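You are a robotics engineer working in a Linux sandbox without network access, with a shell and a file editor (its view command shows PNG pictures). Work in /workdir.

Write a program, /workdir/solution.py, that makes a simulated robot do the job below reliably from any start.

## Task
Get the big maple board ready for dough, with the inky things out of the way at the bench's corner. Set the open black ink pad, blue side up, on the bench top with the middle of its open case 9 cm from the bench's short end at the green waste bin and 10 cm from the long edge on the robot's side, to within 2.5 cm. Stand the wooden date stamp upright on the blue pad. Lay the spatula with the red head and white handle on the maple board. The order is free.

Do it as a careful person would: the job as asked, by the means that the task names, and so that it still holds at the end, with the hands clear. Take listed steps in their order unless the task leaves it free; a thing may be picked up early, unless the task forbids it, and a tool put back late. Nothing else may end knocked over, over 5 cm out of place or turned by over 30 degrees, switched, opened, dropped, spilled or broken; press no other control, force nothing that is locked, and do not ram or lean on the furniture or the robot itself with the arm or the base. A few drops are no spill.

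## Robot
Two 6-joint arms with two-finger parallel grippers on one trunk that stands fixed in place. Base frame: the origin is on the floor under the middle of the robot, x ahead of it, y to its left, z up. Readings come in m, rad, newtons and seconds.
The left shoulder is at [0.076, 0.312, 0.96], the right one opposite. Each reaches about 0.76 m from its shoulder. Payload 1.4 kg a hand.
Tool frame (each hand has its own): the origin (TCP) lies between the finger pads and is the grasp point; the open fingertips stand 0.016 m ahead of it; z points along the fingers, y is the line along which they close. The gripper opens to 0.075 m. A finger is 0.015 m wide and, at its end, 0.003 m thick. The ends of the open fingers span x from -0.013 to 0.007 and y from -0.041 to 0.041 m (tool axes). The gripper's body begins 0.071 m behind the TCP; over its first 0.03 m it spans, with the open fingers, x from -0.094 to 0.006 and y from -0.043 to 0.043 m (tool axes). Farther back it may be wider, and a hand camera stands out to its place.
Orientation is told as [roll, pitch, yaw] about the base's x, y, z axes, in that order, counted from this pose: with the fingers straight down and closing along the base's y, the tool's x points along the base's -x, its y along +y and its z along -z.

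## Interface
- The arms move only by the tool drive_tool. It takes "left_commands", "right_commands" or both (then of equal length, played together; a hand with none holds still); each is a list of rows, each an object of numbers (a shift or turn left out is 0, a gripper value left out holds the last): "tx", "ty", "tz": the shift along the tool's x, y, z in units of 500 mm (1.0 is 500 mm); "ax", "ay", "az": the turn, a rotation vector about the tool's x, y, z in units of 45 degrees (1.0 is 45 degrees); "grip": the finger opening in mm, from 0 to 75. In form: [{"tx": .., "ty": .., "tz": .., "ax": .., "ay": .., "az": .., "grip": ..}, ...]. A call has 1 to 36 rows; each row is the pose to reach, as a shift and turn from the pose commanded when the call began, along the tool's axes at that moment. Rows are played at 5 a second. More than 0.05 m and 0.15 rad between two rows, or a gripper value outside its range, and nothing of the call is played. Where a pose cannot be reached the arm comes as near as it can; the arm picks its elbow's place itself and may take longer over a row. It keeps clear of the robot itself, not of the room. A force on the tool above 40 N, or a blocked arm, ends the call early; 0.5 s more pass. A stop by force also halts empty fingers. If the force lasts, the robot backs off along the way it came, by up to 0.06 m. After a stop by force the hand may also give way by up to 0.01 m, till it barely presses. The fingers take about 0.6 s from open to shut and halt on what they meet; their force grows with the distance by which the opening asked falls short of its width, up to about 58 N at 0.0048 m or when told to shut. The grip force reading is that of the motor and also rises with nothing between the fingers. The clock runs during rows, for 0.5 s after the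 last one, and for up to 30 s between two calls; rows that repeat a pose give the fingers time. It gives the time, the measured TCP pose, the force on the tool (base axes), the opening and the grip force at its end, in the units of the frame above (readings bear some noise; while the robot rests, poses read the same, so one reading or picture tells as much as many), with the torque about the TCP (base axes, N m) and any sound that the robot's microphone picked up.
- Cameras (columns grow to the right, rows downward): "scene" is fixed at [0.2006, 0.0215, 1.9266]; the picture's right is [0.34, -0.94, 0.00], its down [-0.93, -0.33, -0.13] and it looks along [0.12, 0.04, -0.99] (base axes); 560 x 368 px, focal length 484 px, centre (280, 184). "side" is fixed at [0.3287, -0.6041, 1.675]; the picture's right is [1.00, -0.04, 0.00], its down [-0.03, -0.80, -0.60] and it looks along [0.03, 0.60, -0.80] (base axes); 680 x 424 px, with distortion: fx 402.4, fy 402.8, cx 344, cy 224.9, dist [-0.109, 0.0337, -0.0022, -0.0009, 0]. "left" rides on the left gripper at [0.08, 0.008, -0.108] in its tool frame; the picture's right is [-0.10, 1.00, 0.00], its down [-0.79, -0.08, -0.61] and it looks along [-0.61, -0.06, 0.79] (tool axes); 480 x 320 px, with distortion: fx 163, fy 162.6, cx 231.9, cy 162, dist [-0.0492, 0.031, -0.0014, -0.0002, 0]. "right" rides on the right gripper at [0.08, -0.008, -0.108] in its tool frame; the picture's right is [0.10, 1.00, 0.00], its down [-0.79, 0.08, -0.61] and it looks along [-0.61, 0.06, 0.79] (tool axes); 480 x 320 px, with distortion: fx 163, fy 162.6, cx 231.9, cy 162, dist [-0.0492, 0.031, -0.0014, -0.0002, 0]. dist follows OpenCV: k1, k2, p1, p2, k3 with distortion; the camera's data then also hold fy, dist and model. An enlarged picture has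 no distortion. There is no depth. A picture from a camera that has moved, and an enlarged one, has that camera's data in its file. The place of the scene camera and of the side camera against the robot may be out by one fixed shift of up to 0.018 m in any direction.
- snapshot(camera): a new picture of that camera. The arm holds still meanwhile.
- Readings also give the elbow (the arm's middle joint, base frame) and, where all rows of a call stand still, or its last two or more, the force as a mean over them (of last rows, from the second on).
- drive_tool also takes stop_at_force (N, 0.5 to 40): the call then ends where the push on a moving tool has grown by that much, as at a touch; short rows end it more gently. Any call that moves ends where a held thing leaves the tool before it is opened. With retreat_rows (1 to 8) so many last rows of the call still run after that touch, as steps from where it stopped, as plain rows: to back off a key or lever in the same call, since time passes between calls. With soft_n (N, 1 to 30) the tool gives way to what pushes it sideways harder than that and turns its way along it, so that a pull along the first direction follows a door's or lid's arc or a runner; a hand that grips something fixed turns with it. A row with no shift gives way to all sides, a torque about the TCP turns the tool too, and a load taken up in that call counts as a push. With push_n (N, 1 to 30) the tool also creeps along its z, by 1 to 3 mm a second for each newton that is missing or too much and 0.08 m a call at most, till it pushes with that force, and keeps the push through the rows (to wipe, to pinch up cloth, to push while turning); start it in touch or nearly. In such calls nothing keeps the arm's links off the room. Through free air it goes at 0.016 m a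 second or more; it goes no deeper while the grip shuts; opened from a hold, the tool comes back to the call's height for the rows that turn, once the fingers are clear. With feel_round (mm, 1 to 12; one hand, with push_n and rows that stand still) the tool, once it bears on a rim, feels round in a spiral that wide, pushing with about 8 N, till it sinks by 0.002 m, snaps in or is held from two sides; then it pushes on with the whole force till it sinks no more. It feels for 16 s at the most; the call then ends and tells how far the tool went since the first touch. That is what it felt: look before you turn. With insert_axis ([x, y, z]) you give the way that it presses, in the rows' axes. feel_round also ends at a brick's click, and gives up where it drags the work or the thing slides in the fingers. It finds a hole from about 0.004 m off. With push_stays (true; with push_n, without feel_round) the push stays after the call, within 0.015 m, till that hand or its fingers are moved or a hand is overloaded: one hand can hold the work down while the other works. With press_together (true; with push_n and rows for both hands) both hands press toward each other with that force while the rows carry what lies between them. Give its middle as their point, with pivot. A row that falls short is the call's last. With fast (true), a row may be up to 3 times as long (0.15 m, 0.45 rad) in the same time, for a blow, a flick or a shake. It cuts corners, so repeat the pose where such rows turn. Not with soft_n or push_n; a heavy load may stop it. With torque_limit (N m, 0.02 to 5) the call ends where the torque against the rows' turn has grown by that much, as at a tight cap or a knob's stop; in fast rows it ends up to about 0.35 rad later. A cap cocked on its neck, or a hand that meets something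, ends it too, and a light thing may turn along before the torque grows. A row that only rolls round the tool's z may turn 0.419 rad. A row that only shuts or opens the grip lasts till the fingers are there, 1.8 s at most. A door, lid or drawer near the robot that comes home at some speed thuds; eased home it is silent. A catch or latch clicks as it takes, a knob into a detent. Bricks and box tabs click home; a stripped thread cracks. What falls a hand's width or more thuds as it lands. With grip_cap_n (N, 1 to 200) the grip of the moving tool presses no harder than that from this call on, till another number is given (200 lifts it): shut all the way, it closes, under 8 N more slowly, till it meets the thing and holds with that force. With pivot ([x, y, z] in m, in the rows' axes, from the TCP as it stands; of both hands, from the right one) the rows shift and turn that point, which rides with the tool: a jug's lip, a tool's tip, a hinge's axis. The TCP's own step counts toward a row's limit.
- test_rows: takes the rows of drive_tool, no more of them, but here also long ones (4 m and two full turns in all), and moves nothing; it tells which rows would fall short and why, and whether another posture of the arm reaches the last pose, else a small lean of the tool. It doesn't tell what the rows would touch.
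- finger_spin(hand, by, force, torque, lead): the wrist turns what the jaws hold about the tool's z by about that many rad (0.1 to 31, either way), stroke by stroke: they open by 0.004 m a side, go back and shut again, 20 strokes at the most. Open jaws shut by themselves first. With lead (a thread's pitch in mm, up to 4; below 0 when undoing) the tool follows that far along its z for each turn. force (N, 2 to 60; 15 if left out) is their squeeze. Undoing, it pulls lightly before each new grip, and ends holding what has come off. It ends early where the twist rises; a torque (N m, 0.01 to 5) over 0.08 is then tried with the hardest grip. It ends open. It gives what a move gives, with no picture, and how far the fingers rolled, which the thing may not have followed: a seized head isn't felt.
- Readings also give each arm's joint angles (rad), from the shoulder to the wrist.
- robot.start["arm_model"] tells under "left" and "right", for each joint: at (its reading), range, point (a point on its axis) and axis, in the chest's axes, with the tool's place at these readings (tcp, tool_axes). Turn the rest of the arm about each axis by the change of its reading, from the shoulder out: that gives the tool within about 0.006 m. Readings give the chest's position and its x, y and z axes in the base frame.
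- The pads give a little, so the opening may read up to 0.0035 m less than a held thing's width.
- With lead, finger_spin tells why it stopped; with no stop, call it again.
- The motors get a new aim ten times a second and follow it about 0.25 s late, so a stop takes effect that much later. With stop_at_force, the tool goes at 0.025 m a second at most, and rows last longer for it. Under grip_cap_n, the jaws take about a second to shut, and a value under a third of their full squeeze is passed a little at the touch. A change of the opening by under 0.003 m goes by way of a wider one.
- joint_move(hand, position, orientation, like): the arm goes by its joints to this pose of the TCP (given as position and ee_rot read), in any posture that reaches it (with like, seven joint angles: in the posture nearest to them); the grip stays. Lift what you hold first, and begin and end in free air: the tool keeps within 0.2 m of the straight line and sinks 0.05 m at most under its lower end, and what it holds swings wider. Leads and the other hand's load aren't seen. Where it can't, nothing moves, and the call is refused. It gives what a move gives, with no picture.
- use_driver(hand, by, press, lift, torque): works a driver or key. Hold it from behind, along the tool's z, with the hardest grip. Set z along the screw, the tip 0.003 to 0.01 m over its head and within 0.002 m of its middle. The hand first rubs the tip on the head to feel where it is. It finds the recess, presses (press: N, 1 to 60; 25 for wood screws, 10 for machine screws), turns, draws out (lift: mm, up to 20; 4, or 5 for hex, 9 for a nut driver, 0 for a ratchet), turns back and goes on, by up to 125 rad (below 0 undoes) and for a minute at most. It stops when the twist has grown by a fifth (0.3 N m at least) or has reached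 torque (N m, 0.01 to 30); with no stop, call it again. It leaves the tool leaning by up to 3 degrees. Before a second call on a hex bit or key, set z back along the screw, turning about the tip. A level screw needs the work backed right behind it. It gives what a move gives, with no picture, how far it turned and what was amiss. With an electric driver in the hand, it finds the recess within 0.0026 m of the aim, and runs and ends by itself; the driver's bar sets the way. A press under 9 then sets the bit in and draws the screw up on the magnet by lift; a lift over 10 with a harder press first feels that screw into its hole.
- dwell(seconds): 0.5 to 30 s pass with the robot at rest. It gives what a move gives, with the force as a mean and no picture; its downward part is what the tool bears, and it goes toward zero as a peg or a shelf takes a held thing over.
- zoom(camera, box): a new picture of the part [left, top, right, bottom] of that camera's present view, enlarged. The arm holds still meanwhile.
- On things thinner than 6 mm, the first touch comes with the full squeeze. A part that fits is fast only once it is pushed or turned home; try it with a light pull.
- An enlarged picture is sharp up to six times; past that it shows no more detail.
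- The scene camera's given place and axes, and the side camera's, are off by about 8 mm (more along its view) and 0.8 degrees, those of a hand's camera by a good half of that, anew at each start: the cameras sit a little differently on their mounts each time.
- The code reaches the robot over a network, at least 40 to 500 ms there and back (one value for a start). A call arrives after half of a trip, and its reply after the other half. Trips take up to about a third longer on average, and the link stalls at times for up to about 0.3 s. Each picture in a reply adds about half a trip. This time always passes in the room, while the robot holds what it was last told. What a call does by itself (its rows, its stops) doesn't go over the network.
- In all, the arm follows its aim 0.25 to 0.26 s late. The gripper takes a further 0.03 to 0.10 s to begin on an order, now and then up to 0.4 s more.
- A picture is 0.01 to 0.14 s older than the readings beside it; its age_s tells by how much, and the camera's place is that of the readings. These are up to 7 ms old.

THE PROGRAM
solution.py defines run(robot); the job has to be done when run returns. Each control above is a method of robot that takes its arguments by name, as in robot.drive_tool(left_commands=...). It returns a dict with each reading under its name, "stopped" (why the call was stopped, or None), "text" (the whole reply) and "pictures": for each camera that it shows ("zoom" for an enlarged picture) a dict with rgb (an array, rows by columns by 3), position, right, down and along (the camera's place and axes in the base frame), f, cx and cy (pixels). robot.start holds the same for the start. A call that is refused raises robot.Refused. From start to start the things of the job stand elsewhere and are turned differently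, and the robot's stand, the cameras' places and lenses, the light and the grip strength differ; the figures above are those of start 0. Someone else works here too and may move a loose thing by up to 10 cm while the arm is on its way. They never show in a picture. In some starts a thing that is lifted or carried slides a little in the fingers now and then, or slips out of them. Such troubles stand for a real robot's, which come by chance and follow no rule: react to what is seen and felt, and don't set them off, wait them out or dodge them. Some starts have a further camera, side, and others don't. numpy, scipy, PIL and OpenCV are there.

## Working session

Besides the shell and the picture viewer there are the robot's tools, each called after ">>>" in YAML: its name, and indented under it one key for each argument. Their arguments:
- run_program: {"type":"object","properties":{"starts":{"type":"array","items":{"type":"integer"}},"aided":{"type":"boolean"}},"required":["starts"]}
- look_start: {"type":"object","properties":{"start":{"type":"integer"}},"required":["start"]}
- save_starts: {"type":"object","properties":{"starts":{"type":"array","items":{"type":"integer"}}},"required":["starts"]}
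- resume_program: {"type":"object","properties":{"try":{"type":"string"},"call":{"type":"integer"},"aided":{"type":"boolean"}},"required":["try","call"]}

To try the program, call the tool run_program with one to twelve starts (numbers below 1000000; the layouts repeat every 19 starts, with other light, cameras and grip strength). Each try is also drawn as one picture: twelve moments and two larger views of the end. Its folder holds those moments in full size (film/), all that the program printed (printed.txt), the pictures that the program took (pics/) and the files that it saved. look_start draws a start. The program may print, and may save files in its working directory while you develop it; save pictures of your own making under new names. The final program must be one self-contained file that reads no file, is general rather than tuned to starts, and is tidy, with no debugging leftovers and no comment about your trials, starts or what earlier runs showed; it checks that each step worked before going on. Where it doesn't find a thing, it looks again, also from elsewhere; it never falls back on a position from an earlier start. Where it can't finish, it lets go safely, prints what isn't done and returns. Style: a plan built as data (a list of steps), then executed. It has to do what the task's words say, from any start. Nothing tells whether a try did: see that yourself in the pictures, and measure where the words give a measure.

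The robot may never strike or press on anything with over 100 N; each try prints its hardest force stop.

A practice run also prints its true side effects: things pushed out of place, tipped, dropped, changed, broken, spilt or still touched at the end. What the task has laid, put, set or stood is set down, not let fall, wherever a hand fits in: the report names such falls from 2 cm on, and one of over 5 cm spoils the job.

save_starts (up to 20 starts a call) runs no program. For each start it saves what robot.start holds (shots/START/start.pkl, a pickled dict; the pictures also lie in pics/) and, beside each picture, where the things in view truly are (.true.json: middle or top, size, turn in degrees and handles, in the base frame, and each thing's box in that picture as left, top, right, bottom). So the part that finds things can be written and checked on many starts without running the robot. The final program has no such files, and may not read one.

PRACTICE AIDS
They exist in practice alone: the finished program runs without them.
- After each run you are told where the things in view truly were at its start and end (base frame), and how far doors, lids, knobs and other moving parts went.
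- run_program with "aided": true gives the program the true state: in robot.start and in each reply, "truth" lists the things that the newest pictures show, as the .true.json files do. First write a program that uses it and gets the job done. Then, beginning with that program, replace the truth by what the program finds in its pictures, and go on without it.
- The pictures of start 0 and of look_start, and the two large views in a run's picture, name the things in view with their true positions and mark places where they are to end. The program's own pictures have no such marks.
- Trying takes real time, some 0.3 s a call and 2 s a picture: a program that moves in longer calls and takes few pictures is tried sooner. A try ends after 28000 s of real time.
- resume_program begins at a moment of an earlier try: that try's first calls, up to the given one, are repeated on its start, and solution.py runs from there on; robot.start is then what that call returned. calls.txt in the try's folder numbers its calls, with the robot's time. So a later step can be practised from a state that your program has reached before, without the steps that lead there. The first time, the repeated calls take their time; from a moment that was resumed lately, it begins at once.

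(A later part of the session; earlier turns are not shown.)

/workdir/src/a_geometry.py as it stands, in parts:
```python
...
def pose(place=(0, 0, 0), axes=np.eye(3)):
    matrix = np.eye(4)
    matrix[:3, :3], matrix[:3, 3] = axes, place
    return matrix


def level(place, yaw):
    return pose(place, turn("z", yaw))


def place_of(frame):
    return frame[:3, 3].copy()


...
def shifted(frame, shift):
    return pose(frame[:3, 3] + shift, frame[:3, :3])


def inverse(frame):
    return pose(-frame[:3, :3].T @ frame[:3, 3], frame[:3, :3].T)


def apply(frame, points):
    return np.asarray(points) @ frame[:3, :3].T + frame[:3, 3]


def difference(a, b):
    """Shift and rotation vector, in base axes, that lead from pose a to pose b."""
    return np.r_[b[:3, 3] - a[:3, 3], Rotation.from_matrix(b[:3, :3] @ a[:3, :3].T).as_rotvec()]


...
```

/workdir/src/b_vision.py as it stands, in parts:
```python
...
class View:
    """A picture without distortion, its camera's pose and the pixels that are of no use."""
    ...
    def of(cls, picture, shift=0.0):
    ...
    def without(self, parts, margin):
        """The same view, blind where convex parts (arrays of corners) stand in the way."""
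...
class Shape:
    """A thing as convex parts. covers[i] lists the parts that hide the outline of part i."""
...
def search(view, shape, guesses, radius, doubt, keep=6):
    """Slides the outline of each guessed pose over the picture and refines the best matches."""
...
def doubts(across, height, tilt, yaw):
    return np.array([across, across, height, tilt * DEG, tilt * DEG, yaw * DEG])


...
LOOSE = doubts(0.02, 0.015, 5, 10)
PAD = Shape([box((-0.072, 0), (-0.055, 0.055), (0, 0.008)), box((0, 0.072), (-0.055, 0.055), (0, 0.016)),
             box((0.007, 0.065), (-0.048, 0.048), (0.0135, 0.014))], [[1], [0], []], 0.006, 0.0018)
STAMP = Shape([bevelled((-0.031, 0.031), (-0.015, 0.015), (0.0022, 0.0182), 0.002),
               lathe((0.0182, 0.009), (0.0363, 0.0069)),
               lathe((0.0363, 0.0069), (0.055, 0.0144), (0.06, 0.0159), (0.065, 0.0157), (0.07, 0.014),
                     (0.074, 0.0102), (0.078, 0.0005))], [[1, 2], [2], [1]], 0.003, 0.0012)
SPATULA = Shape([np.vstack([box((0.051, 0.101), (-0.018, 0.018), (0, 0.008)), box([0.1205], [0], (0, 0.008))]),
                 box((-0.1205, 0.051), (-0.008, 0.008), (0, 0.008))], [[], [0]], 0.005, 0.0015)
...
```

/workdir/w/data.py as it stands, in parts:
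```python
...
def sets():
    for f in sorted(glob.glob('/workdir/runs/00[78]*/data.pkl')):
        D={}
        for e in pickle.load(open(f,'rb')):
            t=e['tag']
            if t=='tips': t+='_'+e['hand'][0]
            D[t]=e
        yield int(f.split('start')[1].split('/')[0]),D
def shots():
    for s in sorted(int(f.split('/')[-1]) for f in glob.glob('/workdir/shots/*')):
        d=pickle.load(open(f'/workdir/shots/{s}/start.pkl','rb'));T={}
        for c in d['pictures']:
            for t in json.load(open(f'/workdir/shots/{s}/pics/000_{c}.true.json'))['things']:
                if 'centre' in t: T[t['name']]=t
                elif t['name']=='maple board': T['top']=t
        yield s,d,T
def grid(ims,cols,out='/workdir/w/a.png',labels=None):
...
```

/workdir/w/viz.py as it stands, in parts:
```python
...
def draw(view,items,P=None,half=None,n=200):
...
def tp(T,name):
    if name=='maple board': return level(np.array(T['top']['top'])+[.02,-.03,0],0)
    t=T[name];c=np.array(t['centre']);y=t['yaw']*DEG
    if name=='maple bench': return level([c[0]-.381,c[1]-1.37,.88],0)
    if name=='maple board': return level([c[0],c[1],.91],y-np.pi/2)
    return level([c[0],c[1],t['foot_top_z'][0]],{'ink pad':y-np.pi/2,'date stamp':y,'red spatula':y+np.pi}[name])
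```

View /workdir/w/a.png

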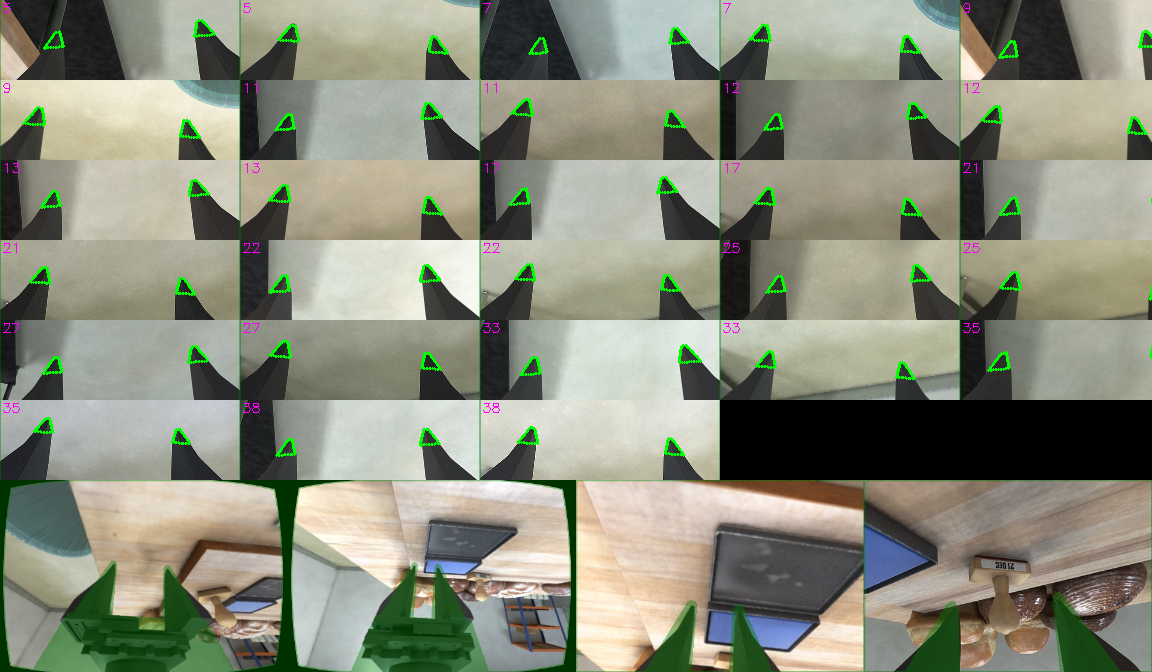

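```bash
cd /workdir && cat >> src/b_vision.py <<'E'


def fingertips(gap):
    """The ends of both fingers as the hand's camera sees them, in the tool's frame."""
    wedge = np.array([(4, 0.5, 16), (4, 2.9, 16), (4, 5.7, 1), (4, -4.3, 1)]) / 1000
    return Shape([(wedge + [0, gap / 2, 0]) * [1, side, 1] for side in (-1, 1)], [[], []], 0.0008, 0.0005)


def gripper(gap):
    """The parts of the gripper that stand in its camera's way, in the tool's frame."""
    finger = np.vstack([box((0, 0.006), (0, 0.003), [0.016]), box((-0.075, -0.012), (0, 0.026), [-0.06])])
    body = box((-0.094, -0.012), (-0.03 - gap / 2, 0.03 + gap / 2), (-0.14, -0.056))
    return [(finger + [0, gap / 2, 0]) * [1, side, 1] for side in (-1, 1)] + [body]
E
cat > w/t.py <<'E'
from viz import *
ims=[];L=[]
for s,D in sets():
    M={}
    for tag in ('tips_left','tips2'):
        e=D[tag];v=View.of(e['pic']);h,p,R,g=e['hand'];T=pose(p,R);sh=fingertips(g)
        f=search(v,sh,[shifted(T,k*v.camera[:3,2]) for k in (-.008,-.004,0,.004,.008)],.012,doubts(.005,.005,.5,.5))[0]
        M[h]=apply(inverse(T),apply(f.pose,sh.middle))-sh.middle
    if s==5:
        for tag,e in D.items():
            if e['hand'] and e['hand'][0]=='right':
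                C=inverse(pose(*e['hand'][1:3]))@View.of(e['pic']).camera;print(tag,C[:3,3]*1000,C[:3,2])
    for tag,name,sh in (('pad_hi','ink pad',PAD),('pad_hi_z','ink pad',PAD),('pad','ink pad',PAD),('pad_z','ink pad',PAD),('stamp_hi_z','date stamp',STAMP),('stamp_z','date stamp',STAMP),('spat_hi','red spatula',SPATULA),('spat','red spatula',SPATULA)):
        if tag not in D: continue
        e=D[tag];h,p,R,g=e['hand'];T=pose(p,R);v=View.of(e['pic'],-R@M[h]).without([apply(T,q) for q in gripper(g)],.002)
        O=tp(e['truth'],name)
        f=search(v,sh,[shifted(O,k*v.camera[:3,2])@level([0,0,0],y*DEG) for k in (-.02,0,.02) for y in (-6,0,6)],.04,LOOSE)[0];d=difference(O,f.pose)
        E=O[:3,:3]@f.pose[:3,:3].T;pe=p+E@(place_of(f.pose)-p)-place_of(O)
        print(s,tag.ljust(10),h[0],'%.2f %.2f'%(f.score,f.share),(d[:3]*1000).round(),(d[3:]/DEG).round(1),'tcp err',(pe*1000).round())
        if s in (5,9,33): ims.append(draw(v,[(sh,f.pose)],half=.6));L.append(s)
grid(ims,4,labels=L)
E
python3 w/t.py
```

```text
tips_right [  80.375    -7.0374 -107.7076] [-0.6083  0.0588  0.7916]
goal_hi [  79.2916   -7.4574 -107.2351] [-0.6093  0.0591  0.7908]
goal [  79.5087   -7.4367 -107.3214] [-0.6092  0.0598  0.7908]
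tips2 [  79.607    -7.4368 -107.3398] [-0.6091  0.0598  0.7908]
pad_hi [  79.5944   -7.7957 -107.4829] [-0.6089  0.0587  0.791 ]
pad_hi_z [  79.5944   -7.7957 -107.4829] [-0.609   0.0587  0.791 ]
pad [  80.0367   -6.8281 -107.3443] [-0.6087  0.0598  0.7911]
pad_z [  80.0367   -6.8281 -107.3443] [-0.6086  0.0598  0.7912]
stamp_hi [  79.6841   -7.6653 -107.1015] [-0.6103  0.0595  0.79  ]
stamp_hi_z [  79.6841   -7.6653 -107.1015] [-0.6102  0.0594  0.79  ]
stamp [  79.63     -7.317  -107.0468] [-0.6088  0.0577  0.7912]
stamp_z [  79.63     -7.317  -107.0468] [-0.6088  0.0576  0.7912]
5 pad_hi     r 0.94 1.00 [10. -1. -6.] [-0.7 -0.2 -0.4] tcp err [ 9.  1. -5.]
5 pad_hi_z   r 0.92 1.00 [ 6. -2. -3.] [-0.6 -0.3 -0.3] tcp err [ 5. -0. -4.]
5 pad        r 0.88 1.00 [ 8. -3.  4.] [-0.5 -1.8  0.2] tcp err [ 5. -2.  2.]
5 pad_z      r 0.90 0.88 [ 5. -3.  4.] [-0.5  0.3 -1.3] tcp err [ 7. -2.  3.]
5 stamp_hi_z r 0.88 1.00 [ 3. -5. -5.] [-1.   1.3 -0.6] tcp err [ 6. -2. -2.]
5 stamp_z    r 0.88 1.00 [ 3. -4. -4.] [-0.7  0.8 -0.9] tcp err [ 4. -2. -3.]
5 spat_hi    l 0.88 1.00 [ 8.  5. -1.] [ 2.6  1.5 -1. ] tcp err [12. -1.  0.]
5 spat       l 0.92 0.88 [ 5. -0. -4.] [ 1.2 -2.1 -2.5] tcp err [ 3. -2. -4.]
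7 pad_hi     r 0.95 1.00 [12. -1.  2.] [-1.1 -2.1  0. ] tcp err [ 7.  2. -0.]
7 pad_hi_z   r 0.91 1.00 [11. -0.  2.] [-0.6 -3.  -0.8] tcp err [ 4.  3. -2.]
7 pad        r 0.94 0.92 [ 7. -1.  2.] [-1.  -1.3  0.3] tcp err [ 6. -0.  3.]
7 pad_z      r 0.83 0.86 [9. 1. 2.] [-1.2 -2.   0.3] tcp err [7. 2. 2.]
7 stamp_hi_z r 0.89 1.00 [ 8.  1. 10.] [-0.6 -3.   3.1] tcp err [ 3. -3.  5.]
7 stamp_z    r 0.90 1.00 [ 1.  1. 10.] [-0.6 -2.5 -0.9] tcp err [-3.  2.  8.]
7 spat_hi    l 0.90 0.96 [ 2. -2. -2.] [-0.5  0.5 -2.6] tcp err [ 3.  2. -2.]
7 spat       l 0.93 0.94 [-0. -2. -3.] [-1.   0.3 -2.5] tcp err [ 0. -1. -3.]
9 pad_hi     r 0.94 1.00 [  3.   1. -10.] [ 1.1  1.2 -0.9] tcp err [ 6.  0. -9.]
9 pad_hi_z   r 0.89 1.00 [-0.  2. -8.] [-0.1  0.9 -1.5] tcp err [ 1.  4. -6.]
9 pad        r 0.93 0.86 [ 4. -1. -3.] [ 1.   1.7 -1.4] tcp err [ 5. -2. -3.]
9 pad_z      r 0.84 0.83 [ 3. -1. -3.] [ 1.1  1.5 -1.2] tcp err [ 3. -1. -3.]
9 stamp_hi_z r 0.84 1.00 [-4. -2. -5.] [ 0.8  1.9 -0.7] tcp err [ 1. -3. -2.]
9 stamp_z    r 0.82 1.00 [ 2. -1. -4.] [ 1.1 -0.1  2.2] tcp err [ 3. -5. -4.]
9 spat_hi    l 0.91 1.00 [ 4.  1. -3.] [ 0.8  0.7 -2.5] tcp err [ 6.  1. -2.]
9 spat       l 0.91 0.95 [  0. -12.  -9.] [ 1.3 -0.5 -2.4] tcp err [  0. -14.  -8.]
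11 pad_hi     r 0.93 1.00 [10. 11.  3.] [ 1.9 -2.2  1.5] tcp err [ 6.  4. -2.]
11 pad_hi_z   r 0.91 1.00 [ 9. 11.  4.] [ 1.2 -3.2 -0.5] tcp err [ 1.  9. -2.]
11 pad        r 0.91 0.73 [6. 2. 3.] [ 0.7 -3.   1.2] tcp err [4. 3. 5.]
11 pad_z      r 0.62 0.46 [11.  8. -3.] [ 1.8 -1.8 -5.7] tcp err [ 0.  1. -4.]
11 stamp_hi_z l 0.84 1.00 [  6. -12.  13.] [-2.2 -1.   0.4] tcp err [ 4. -8. 10.]
11 stamp_z    l 0.82 1.00 [ 0. -7. 12.] [-2.9 -2.5  0.8] tcp err [-3. -4.  8.]
11 spat_hi    l 0.91 0.96 [ -1. -16.   3.] [-0.6  0.8  2.4] tcp err [ -0. -16.   4.]
11 spat       l 0.91 0.95 [ -3. -11.   0.] [-1.3 -0.1  1. ] tcp err [-4. -9.  0.]
12 pad_hi     r 0.94 0.91 [14. 27.  9.] [ 2.4 -5.   0.2] tcp err [ 4. 22. -2.]
12 pad_hi_z   r 0.88 0.93 [14. 28.  9.] [ 2.8 -5.5 -0.8] tcp err [ 1. 24. -3.]
12 pad        r 0.85 0.57 [ 9. 20. 10.] [ 2.4 -3.5  1.2] tcp err [ 8. 16.  2.]
12 pad_z      r 0.88 0.44 [ 8. 20. 11.] [ 2.8 -3.6  1.5] tcp err [ 7. 16.  2.]
12 stamp_hi_z l 0.84 1.00 [  8. -11.  21.] [-1.1 -3.3 -0.9] tcp err [ 2. -8. 15.]
12 stamp_z    l 0.85 1.00 [ 3. -9. 19.] [-1.6 -3.8  0.8] tcp err [-2. -8. 14.]
12 spat_hi    l 0.89 0.93 [  4. -19.   7.] [-0.8  1.5  0.2] tcp err [  8. -17.   8.]
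12 spat       l 0.91 0.98 [ -0. -14.   0.] [-1.3 -0.6 -0.7] tcp err [ -1. -13.  -0.]
13 pad_hi     r 0.95 0.94 [11.  4.  3.] [-0.9 -2.9  3.7] tcp err [ 7.  0. -1.]
13 pad_hi_z   r 0.92 0.96 [15.  6.  2.] [-1.9 -2.   3.5] tcp err [14.  4.  0.]
13 pad        r 0.94 0.86 [ 6.  3. -0.] [-1.6 -2.3  3.6] tcp err [ 7.  2. -0.]
13 pad_z      r 0.86 0.83 [5. 4. 0.] [-1.8 -3.   3.4] tcp err [5. 4. 0.]
13 stamp_hi_z r 0.85 1.00 [ 5.  3. 14.] [-2.4 -2.6  1.8] tcp err [ 1.  5. 11.]
13 stamp_z    r 0.86 1.00 [ 3.  5. 12.] [-2.5 -2.6  1.7] tcp err [ 1.  7. 11.]
13 spat_hi    l 0.92 1.00 [ 5. -2. -2.] [-1.1 -0.3  2.3] tcp err [ 4. -1. -2.]
13 spat       l 0.94 0.93 [ -0. -10.  -8.] [-1.1 -0.1  2.7] tcp err [-1. -8. -9.]
17 pad_hi     r 0.94 1.00 [ 9. 11.  2.] [ 3.5 -1.3 -0.6] tcp err [ 6.  3. -3.]
17 pad_hi_z   r 0.91 1.00 [-1.  8.  9.] [ 1.3 -2.2 -1.5] tcp err [-7.  7.  5.]
17 pad        r 0.93 1.00 [3. 4. 5.] [ 2.9 -0.2 -1.4] tcp err [4. 2. 8.]
17 pad_z      r 0.91 0.90 [-0.  5.  6.] [ 3.1 -0.5  0.1] tcp err [-1.  2.  9.]
17 stamp_hi_z r 0.87 1.00 [4. 3. 9.] [ 1.9 -1.1 -0.9] tcp err [1. 0. 6.]
17 stamp_z    r 0.83 1.00 [4. 3. 7.] [ 1.7 -0.5  0.2] tcp err [3. 0. 6.]
17 spat_hi    l 0.89 1.00 [-5. -4. -2.] [1.  0.6 0.5] tcp err [-3. -7. -2.]
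17 spat       l 0.92 0.89 [-3. -3. -9.] [-0.1 -0.1 -0.8] tcp err [-3. -3. -9.]
21 pad_hi     r 0.94 1.00 [9. 7. 1.] [ 0.3 -2.3  0.9] tcp err [ 4.  5. -3.]
21 pad_hi_z   r 0.92 1.00 [8. 8. 1.] [ 0.4 -3.2 -0.5] tcp err [ 0.  8. -5.]
21 pad        r 0.94 0.86 [5. 4. 1.] [ 0.1 -1.3  0.9] tcp err [5. 4. 0.]
21 pad_z      r 0.87 0.84 [6. 5. 1.] [ 1.1 -1.6  0.8] tcp err [ 5.  4. -1.]
21 stamp_hi_z r 0.87 1.00 [2. 1. 9.] [-0.3 -1.5  1. ] tcp err [-1.  0.  7.]
21 stamp_z    r 0.86 1.00 [1. 3. 8.] [-0.1 -1.9  0.9] tcp err [-1.  2.  6.]
21 spat_hi    l 0.88 1.00 [  4. -17.   3.] [-0.8  1.2  3.8] tcp err [  6. -18.   4.]
21 spat       l 0.91 0.98 [ 0. -8.  7.] [-1.3  0.1  2.5] tcp err [-3. -7.  5.]
22 pad_hi     r 0.94 1.00 [  5.  -5. -11.] [-1.2  0.3  3.7] tcp err [  8.  -7. -10.]
22 pad_hi_z   r 0.92 1.00 [  5.  -4. -11.] [-1.3 -0.8  2.5] tcp err [  5.  -4. -12.]
22 pad        r 0.94 0.86 [ 2. -6. -7.] [-1.5  2.   3.3] tcp err [ 7. -6. -4.]
22 pad_z      r 0.89 0.86 [ 2. -5. -6.] [-2.1  1.9  3.3] tcp err [ 7. -5. -3.]
22 stamp_hi_z r 0.87 1.00 [ 2. -7. -7.] [-2.2 -0.2  2.2] tcp err [ 3. -6. -6.]
22 stamp_z    r 0.86 1.00 [ 3. -7. -6.] [-2.4  0.1  2.1] tcp err [ 4. -5. -5.]
22 spat_hi    l 0.85 0.93 [-9. -2.  1.] [-0.5  0.5 -0.9] tcp err [-8.  0.  2.]
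22 spat       l 0.88 0.88 [-4. -1. -4.] [-0.4  1.  -0.8] tcp err [-3. -0. -4.]
25 pad_hi     r 0.92 1.00 [  6.   4. -12.] [0.5 0.5 3.6] tcp err [ 10.  -3. -12.]
25 pad_hi_z   r 0.89 1.00 [-5.  0. -4.] [-1.4 -0.5  2.8] tcp err [-4. -0. -3.]
25 pad        r 0.92 0.94 [ 5. -3. -6.] [0.1 1.7 2.4] tcp err [ 9. -4. -5.]
25 pad_z      r 0.87 0.88 [ 5. -2. -6.] [-0.6  1.9  2.5] tcp err [ 9. -3. -4.]
25 stamp_hi_z l 0.84 1.00 [ 8. -4. 11.] [-0.6 -3.4  1.3] tcp err [-0. -5.  5.]
25 stamp_z    l 0.84 1.00 [ 4. -4.  9.] [-0.2 -1.6 -0.2] tcp err [ 2. -4.  7.]
25 spat_hi    l 0.89 0.96 [ 6. -9.  0.] [0.5 0.9 1.4] tcp err [  8. -12.   1.]
25 spat       l 0.91 0.94 [ 1. -9.  0.] [ 0.2 -0.3  0.3] tcp err [ 0. -9.  1.]
27 pad_hi     r 0.95 1.00 [ 8.  1. -4.] [ 0.5 -0.7 -0.7] tcp err [ 6.  1. -5.]
27 pad_hi_z   r 0.95 1.00 [ 6.  1. -2.] [ 0.8 -0.2 -0.8] tcp err [ 5.  0. -3.]
27 pad        r 0.94 0.91 [ 7.  0. -1.] [ 0.5 -0.5 -1.4] tcp err [ 5.  0. -2.]
27 pad_z      r 0.86 0.86 [ 7.  1. -1.] [ 0.8 -0.6 -0.8] tcp err [ 6.  1. -2.]
27 stamp_hi_z l 0.86 1.00 [-11.  12. -35.] [ 3.8  4.4 -3.5] tcp err [  2.   8. -26.]
27 stamp_z    l 0.86 1.00 [ -1.  10. -30.] [ 4.1  5.  -3.8] tcp err [ 10.   5. -24.]
27 spat_hi    l 0.85 1.00 [ -5.  20. -18.] [ 2.3 -0.  -3.9] tcp err [ -7.  16. -19.]
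27 spat       l 0.92 0.86 [  0.  10. -13.] [ 2.4  0.1 -4.2] tcp err [ -0.   7. -13.]
33 pad_hi     r 0.93 1.00 [  7. -19. -23.] [-0.6  3.6 -0.7] tcp err [ 16. -16. -17.]
33 pad_hi_z   r 0.92 0.99 [  2. -19. -20.] [-1.6  3.6 -0.3] tcp err [ 12. -14. -13.]
33 pad        r 0.94 0.95 [ 12. -17. -15.] [-0.8  3.8 -1.4] tcp err [ 16. -15. -11.]
33 pad_z      r 0.90 0.99 [ 11. -16. -14.] [-0.9  3.6 -1.9] tcp err [ 15. -14. -10.]
33 stamp_hi_z r 0.84 1.00 [ -4. -14. -22.] [0.4 3.8 0. ] tcp err [  6. -15. -16.]
33 stamp_z    r 0.82 1.00 [  2. -11. -20.] [-0.3  4.2 -0.5] tcp err [ 10. -10. -16.]
33 spat_hi    l 0.82 0.99 [  8. -17.   1.] [1.6 0.9 3.3] tcp err [  9. -25.   3.]
33 spat       l 0.86 0.94 [  0. -16.  -3.] [ 1.8 -0.1  1.2] tcp err [  0. -18.  -3.]
35 pad_hi     r 0.94 1.00 [ 9. 23.  7.] [ 3.4 -3.   1.3] tcp err [ 3. 13. -1.]
35 pad_hi_z   r 0.94 1.00 [ 5. 22. 10.] [ 2.6 -2.7  1.4] tcp err [-0. 14.  4.]
35 pad        r 0.94 1.00 [ 0. 12.  8.] [ 2.3 -1.3 -0. ] tcp err [-1. 10.  9.]
35 pad_z      r 0.93 0.91 [-1. 12.  9.] [ 3.1 -1.5  1.3] tcp err [-3.  8. 11.]
35 stamp_hi_z r 0.86 1.00 [ 8.  7. 19.] [ 0.7 -4.3  1.1] tcp err [ 0.  4. 11.]
35 stamp_z    r 0.86 1.00 [ 6.  5. 16.] [ 0.9 -4.7  0.7] tcp err [ 0.  3. 11.]
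35 spat_hi    l 0.88 1.00 [-0. -9.  2.] [0.3 1.2 2.5] tcp err [  2. -12.   3.]
35 spat       l 0.91 0.89 [-4. -7. -4.] [-0.6  3.1  1.2] tcp err [ 0. -7. -4.]
38 pad_hi     r 0.95 0.91 [11. 23. 15.] [ 2.6 -4.7  3.1] tcp err [ 4. 12.  5.]
38 pad_hi_z   r 0.80 0.93 [15. 26. 12.] [ 3.2 -1.4  4. ] tcp err [16. 12.  6.]
38 pad        r 0.94 0.81 [ 9. 15.  9.] [ 3.4 -2.1  3.7] tcp err [11.  9.  4.]
38 pad_z      r 0.81 0.77 [ 8. 16. 10.] [ 2.8 -1.1  3.3] tcp err [11. 11.  6.]
38 stamp_hi_z l 0.88 1.00 [-5. -7.  2.] [-4.   2.2  2.5] tcp err [-2. -2.  2.]
38 stamp_z    l 0.86 1.00 [-2. -3.  1.] [-4.1  2.3  2.1] tcp err [0. 1. 1.]
38 spat_hi    l 0.89 0.99 [-9. -5. -1.] [ 0.3 -0.5  5.3] tcp err [-11.  -9.  -1.]
38 spat       l 0.90 0.93 [-7. -4. -4.] [-0.9  3.6  4.3] tcp err [-2. -2. -4.]
```

View /workdir/w/a.png

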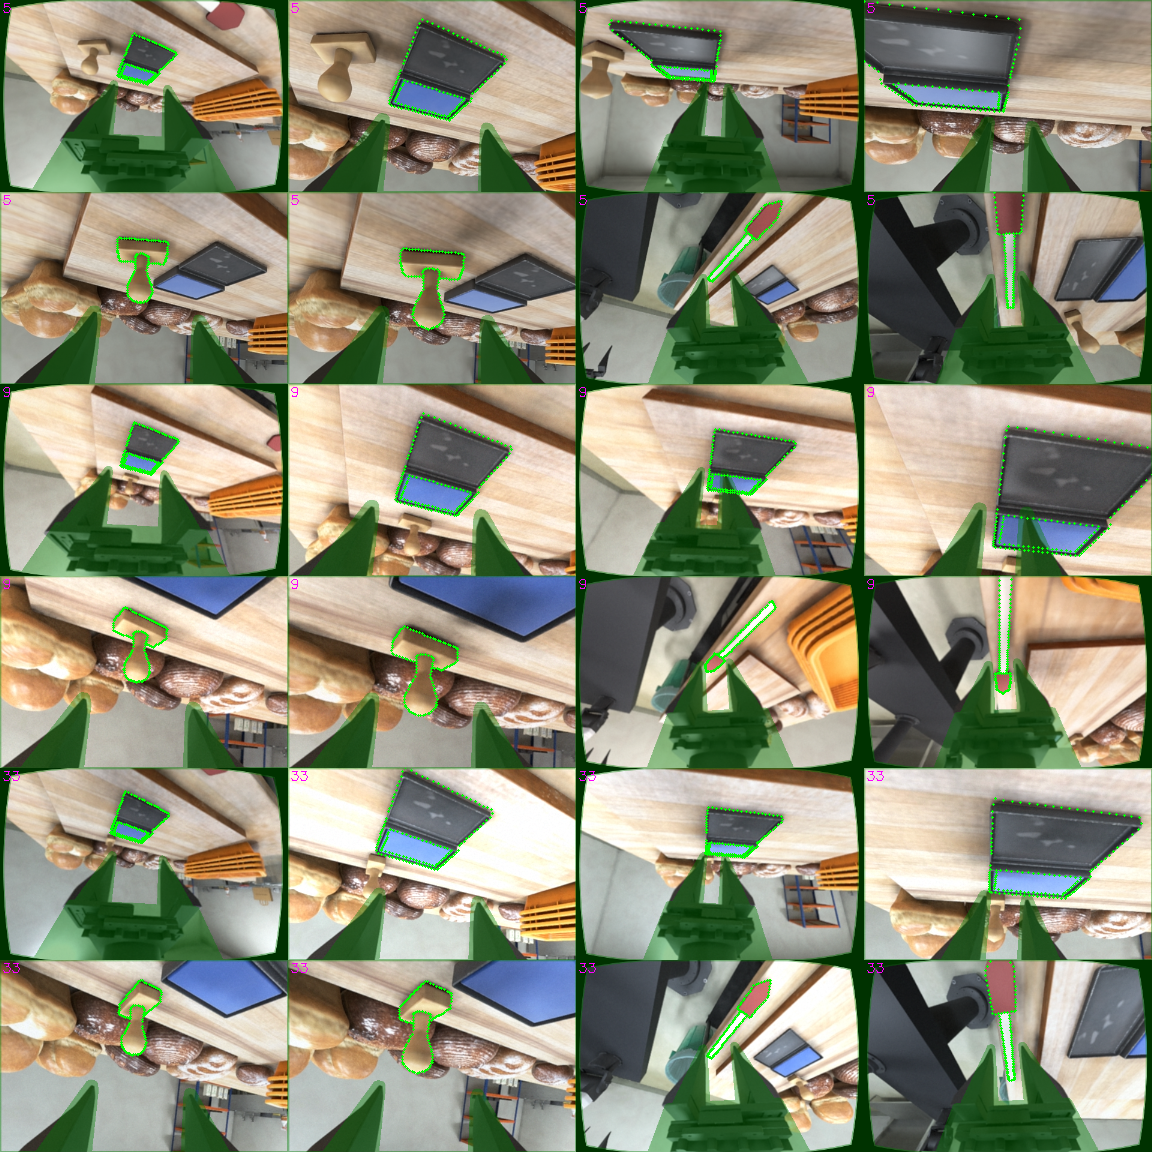

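```bash
cd /workdir && cat > w/t.py <<'E'
from viz import *
for s,d,T in shots():
    if s==0:
        for h in ('left','right'):
            m=d['arm_model'][h];print(h,[j['range'] for j in m['joints']] if 'joints' in m else m)
        print([k for k in d if k not in('pictures','text','arm_model')]);print({k:v for k,v in d['pictures']['right'].items() if k!='rgb'})
    if s>18: break
    B=tp(T,'maple board');o=[]
    for c in d['pictures']:
      for t in json.load(open(f'/workdir/shots/{s}/pics/000_{c}.true.json'))['things']:
        if 'centre' in t and t['name'] not in ('maple board','maple bench'):
            r=np.array(t['centre'])-place_of(B)
            if abs(r[0])<.3 and abs(r[1])<.5 and r[2]>-.05: o.append((t['name'],tuple(r[:2].round(3).tolist()),t['yaw'])+((tuple(t['size']),t['foot_top_z'][1]) if s in(0,7) else ()))
    o=sorted(set(o))
    print(s,place_of(B)[:2],[x for x in o if s in(0,7) or x[0] in('ink pad','date stamp','red spatula')])
E
python3 w/t.py
```

```text
left {'at': [-0.63129, 0.02374, 0.0, 1.58441, 1.5303, 1.57935, -0.62553], 'range': [[-2.58309, 3.01942], [-1.53589, 2.05949], [0.0, 0.0], [0.03491, 3.05433], [-1.53589, 1.53589], [0.03491, 3.10669], [-2.05949, 2.05949]], 'point': [[0.06, 0.3, -0.0409], [0.0762, 0.3118, 0.0], [0.0762, 0.3118, 0.0], [0.0812, 0.3155, 0.2639], [0.2807, 0.4613, 0.3147], [0.3127, 0.4848, 0.2408], [0.2808, 0.4618, 0.2054]], 'axis': [[0.0, 0.0, -1.0], [-0.5902, 0.8073, 0.0], [0.0, 0.0, 0.0], [-0.5902, 0.8073, 0.0], [-0.5902, 0.8073, 0.0], [0.8073, 0.5902, 0.0031], [0.0025, -0.0087, 1.0]], 'slides': [False, False, False, False, False, False, False], 'tcp': [0.2364, 0.4626, 0.0745], 'tool_axes': [[-1.0, -0.0057, 0.0025], [-0.0057, 0.9999, 0.0087], [-0.0025, 0.0087, -1.0]]}
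right {'at': [-0.28763, 0.45396, 0.0, 1.64585, 1.03149, 1.57813, -0.29932], 'range': [[-2.58309, 3.01942], [-1.53589, 2.05949], [0.0, 0.0], [0.03491, 3.05433], [-1.53589, 1.53589], [0.03491, 3.10669], [-2.05949, 2.05949]], 'point': [[0.06, -0.3, -0.0409], [0.0792, -0.3056, 0.0], [0.0792, -0.3056, 0.0], [0.1902, -0.3385, 0.2373], [0.4221, -0.4071, 0.1654], [0.4607, -0.4185, 0.0918], [0.4231, -0.4077, 0.0561]], 'axis': [[0.0, 0.0, 1.0], [0.2837, 0.9589, 0.0], [0.0, 0.0, 0.0], [0.2837, 0.9589, 0.0], [0.2837, 0.9589, 0.0], [-0.9589, 0.2836, -0.0104], [0.0079, -0.0099, -0.9999]], 'slides': [False, False, False, False, False, False, False], 'tcp': [0.3801, -0.4095, -0.0752], 'tool_axes': [[-0.9999, -0.0117, -0.0078], [-0.0116, 0.9999, -0.01], [0.0079, -0.0099, -0.9999]]}
['stopped', 't', 'left_position', 'left_ee_rot', 'left_contact_force', 'left_torque', 'left_finger_gap', 'left_gripper_force', 'left_joint angles', 'left_elbow', 'right_position', 'right_ee_rot', 'right_contact_force', 'right_torque', 'right_finger_gap', 'right_gripper_force', 'right_joint angles', 'right_elbow', 'chest position', 'chest axes']
{'position': array([ 0.3001, -0.4176,  0.9918]), 'right': array([-0.1096,  0.9939, -0.0101]), 'down': array([0.7802, 0.0924, 0.6186]), 'along': array([ 0.6158,  0.0598, -0.7856]), 'f': 163.0, 'cx': 231.9, 'cy': 162.0, 'fy': 162.6, 'dist': array([-0.0492,  0.031 , -0.0014, -0.0002,  0.    ]), 'model': 'radial', 'age_s': 0.034}Traceback (most recent call last):
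  File "/workdir/w/t.py", line 13, in <module>
    if abs(r[0])<.3 and abs(r[1])<.5 and r[2]>-.05: o.append((t['name'],tuple(r[:2].round(3).tolist()),t['yaw'])+((tuple(t['size']),t['foot_top_z'][1]) if s in(0,7) else ()))
                                                                                                       ~^^^^^^^
KeyError: 'yaw'
```

```bash
cd /workdir && sed -i "s/t\['yaw'\])+/t.get('yaw'))+/; s/if s==0:/if s==-1:/; s/(t\['name'\],tuple(r/(t['name'],tuple(r/" w/t.py && python3 w/t.py
```

```text
Traceback (most recent call last):
  File "/workdir/w/t.py", line 13, in <module>
    if abs(r[0])<.3 and abs(r[1])<.5 and r[2]>-.05: o.append((t['name'],tuple(r[:2].round(3).tolist()),t.get('yaw'))+((tuple(t['size']),t['foot_top_z'][1]) if s in(0,7) else ()))
                                                                                                                             ~^^^^^^^^
KeyError: 'size'
```

```bash
cd /workdir && sed -i "s/tuple(t\['size'\]),t\['foot_top_z'\]\[1\]/{k:v for k,v in t.items() if k not in('name','centre','yaw','box')},/" w/t.py && python3 w/t.py | cut -c1-1100
```

```text
Traceback (most recent call last):
  File "/workdir/w/t.py", line 14, in <module>
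    o=sorted(set(o))
             ~~~^^^
TypeError: unhashable type: 'dict'
```

```bash
cd /workdir && sed -i "s/o=sorted(set(o))/o=list({x[:2]:x for x in o}.values())/" w/t.py && python3 w/t.py | cut -c1-1300
```

```text
0 [0.504 0.149] [('ink pad', (0.03, -0.198), 90.0, {'size': [0.11, 0.144, 0.016], 'tilt': 0, 'foot_top_z': [0.91, 0.926]}), ('date stamp', (-0.002, -0.082), 21.0, {'size': [0.062, 0.032, 0.078], 'tilt': 0, 'foot_top_z': [0.91, 0.988], 'handles': [[0.502, 0.067, 0.971]]}), ('red spatula', (-0.184, -0.052), -90.0, {'size': [0.241, 0.036, 0.008], 'tilt': 0, 'foot_top_z': [0.88, 0.888]}), ('proofing basket', (0.009, 0.402), 80.0, {'size': [0.17, 0.284, 0.066], 'tilt': 0, 'foot_top_z': [0.938, 1.004]}), ('proofing basket', (0.009, 0.401), 80.0, {'size': [0.17, 0.284, 0.066], 'tilt': 0, 'foot_top_z': [0.88, 0.946]}), ('small white loaf', (0.188, -0.247), None, {'corners': [[0.637, -0.141, 0.926], [0.706, -0.175, 0.93], [0.755, -0.059, 0.925], [0.679, -0.03, 0.939]], 'top_z': 0.974})]
1 [0.554 0.199] [('ink pad', (0.016, -0.193), 90.0), ('date stamp', (0.083, -0.082), -30.0), ('red spatula', (-0.184, -0.052), -90.0)]
2 [0.554 0.099] [('ink pad', (-0.055, -0.12), 90.0), ('date stamp', (0.092, -0.136), -69.0), ('red spatula', (-0.184, -0.052), -90.0)]
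3 [0.504 0.099] [('ink pad', (-0.047, -0.08), 90.0), ('date stamp', (0.092, -0.105), 24.0), ('red spatula', (-0.199, 0.062), -91.0)]
4 [0.554 0.149] [('ink pad', (-0.076, -0.097), 90.0), ('date stamp', (0.1, -0.108), 142.0), ('red spatula', (-0.184, -0.052), -90.0)]
5 [0.554 0.099] [('ink pad', (-0.027, -0.065), 90.0), ('date stamp', (-0.037, -0.186), 118.0), ('red spatula', (-0.184, -0.052), -90.0)]
6 [0.554 0.199] [('ink pad', (-0.067, -0.111), 90.0), ('date stamp', (0.094, -0.074), -93.0), ('red spatula', (-0.187, -0.066), -89.0)]
7 [0.654 0.049] [('ink pad', (-0.009, -0.175), 90.0, {'size': [0.11, 0.144, 0.016], 'tilt': 0, 'foot_top_z': [0.91, 0.926]}), ('date stamp', (0.091, -0.067), -102.0, {'size': [0.062, 0.032, 0.078], 'tilt': 0, 'foot_top_z': [0.91, 0.988], 'handles': [[0.745, -0.018, 0.971]]}), ('red spatula', (-0.193, 0.218), 89.0, {'size': [0.241, 0.036, 0.008], 'tilt': 0, 'foot_top_z': [0.88, 0.888]}), ('proofing basket', (0.009, 0.401), 80.0, {'size': [0.17, 0.284, 0.066], 'tilt': 0, 'foot_top_z': [0.919, 0.985]}), ('proofing basket', (0.009, 0.402), 80.0, {'size': [0.17, 0.284, 0.066], 'tilt': 0, 'foot_top_z': [0.938, 1.004]})]
8 [0.604 0.199] [('ink pad', (-0.073, -0.172), 90.0), ('date stamp', (0.089, -0.048), -142.0), ('red spatula', (-0.184, -0.052), -90.0)]
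9 [0.554 0.049] [('ink pad', (-0.052, -0.133), 90.0), ('date stamp', (0.089, -0.136), 82.0), ('red spatula', (-0.188, 0.248), 86.0)]
10 [0.554 0.149] [('ink pad', (-0.07, -0.114), 90.0), ('date stamp', (0.074, -0.093), -109.0), ('red spatula', (-0.188, 0.021), -85.0)]
11 [0.554 0.199] [('ink pad', (0.014, -0.194), 90.0), ('date stamp', (0.053, -0.072), -133.0), ('red spatula', (-0.184, -0.052), -90.0)]
12 [0.554 0.199] [('ink pad', (-0.081, -0.195), 90.0), ('date stamp', (0.089, -0.087), 21.0), ('red spatula', (-0.184, -0.052), -90.0)]
13 [ 0.604 -0.001] [('ink pad', (-0.057, -0.14), 90.0), ('date stamp', (0.069, -0.079), 70.0), ('red spatula', (-0.189, 0.256), 85.0)]
14 [0.554 0.149] [('ink pad', (-0.033, -0.072), 90.0), ('date stamp', (0.1, -0.116), -177.0), ('red spatula', (-0.2, -0.104), -90.0)]
15 [0.554 0.099] [('ink pad', (-0.09, -0.103), 90.0), ('date stamp', (0.073, -0.08), 7.0), ('red spatula', (-0.184, -0.052), -90.0)]
16 [0.554 0.149] [('ink pad', (-0.087, -0.067), 90.0), ('date stamp', (0.082, -0.181), -128.0), ('red spatula', (-0.184, -0.052), -90.0)]
17 [0.554 0.149] [('ink pad', (-0.067, -0.079), 90.0), ('date stamp', (0.06, -0.191), -46.0), ('red spatula', (-0.184, -0.052), -90.0)]
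18 [0.554 0.149] [('ink pad', (-0.034, -0.133), 90.0), ('date stamp', (0.074, -0.165), -91.0), ('red spatula', (-0.184, -0.052), -90.0)]
```

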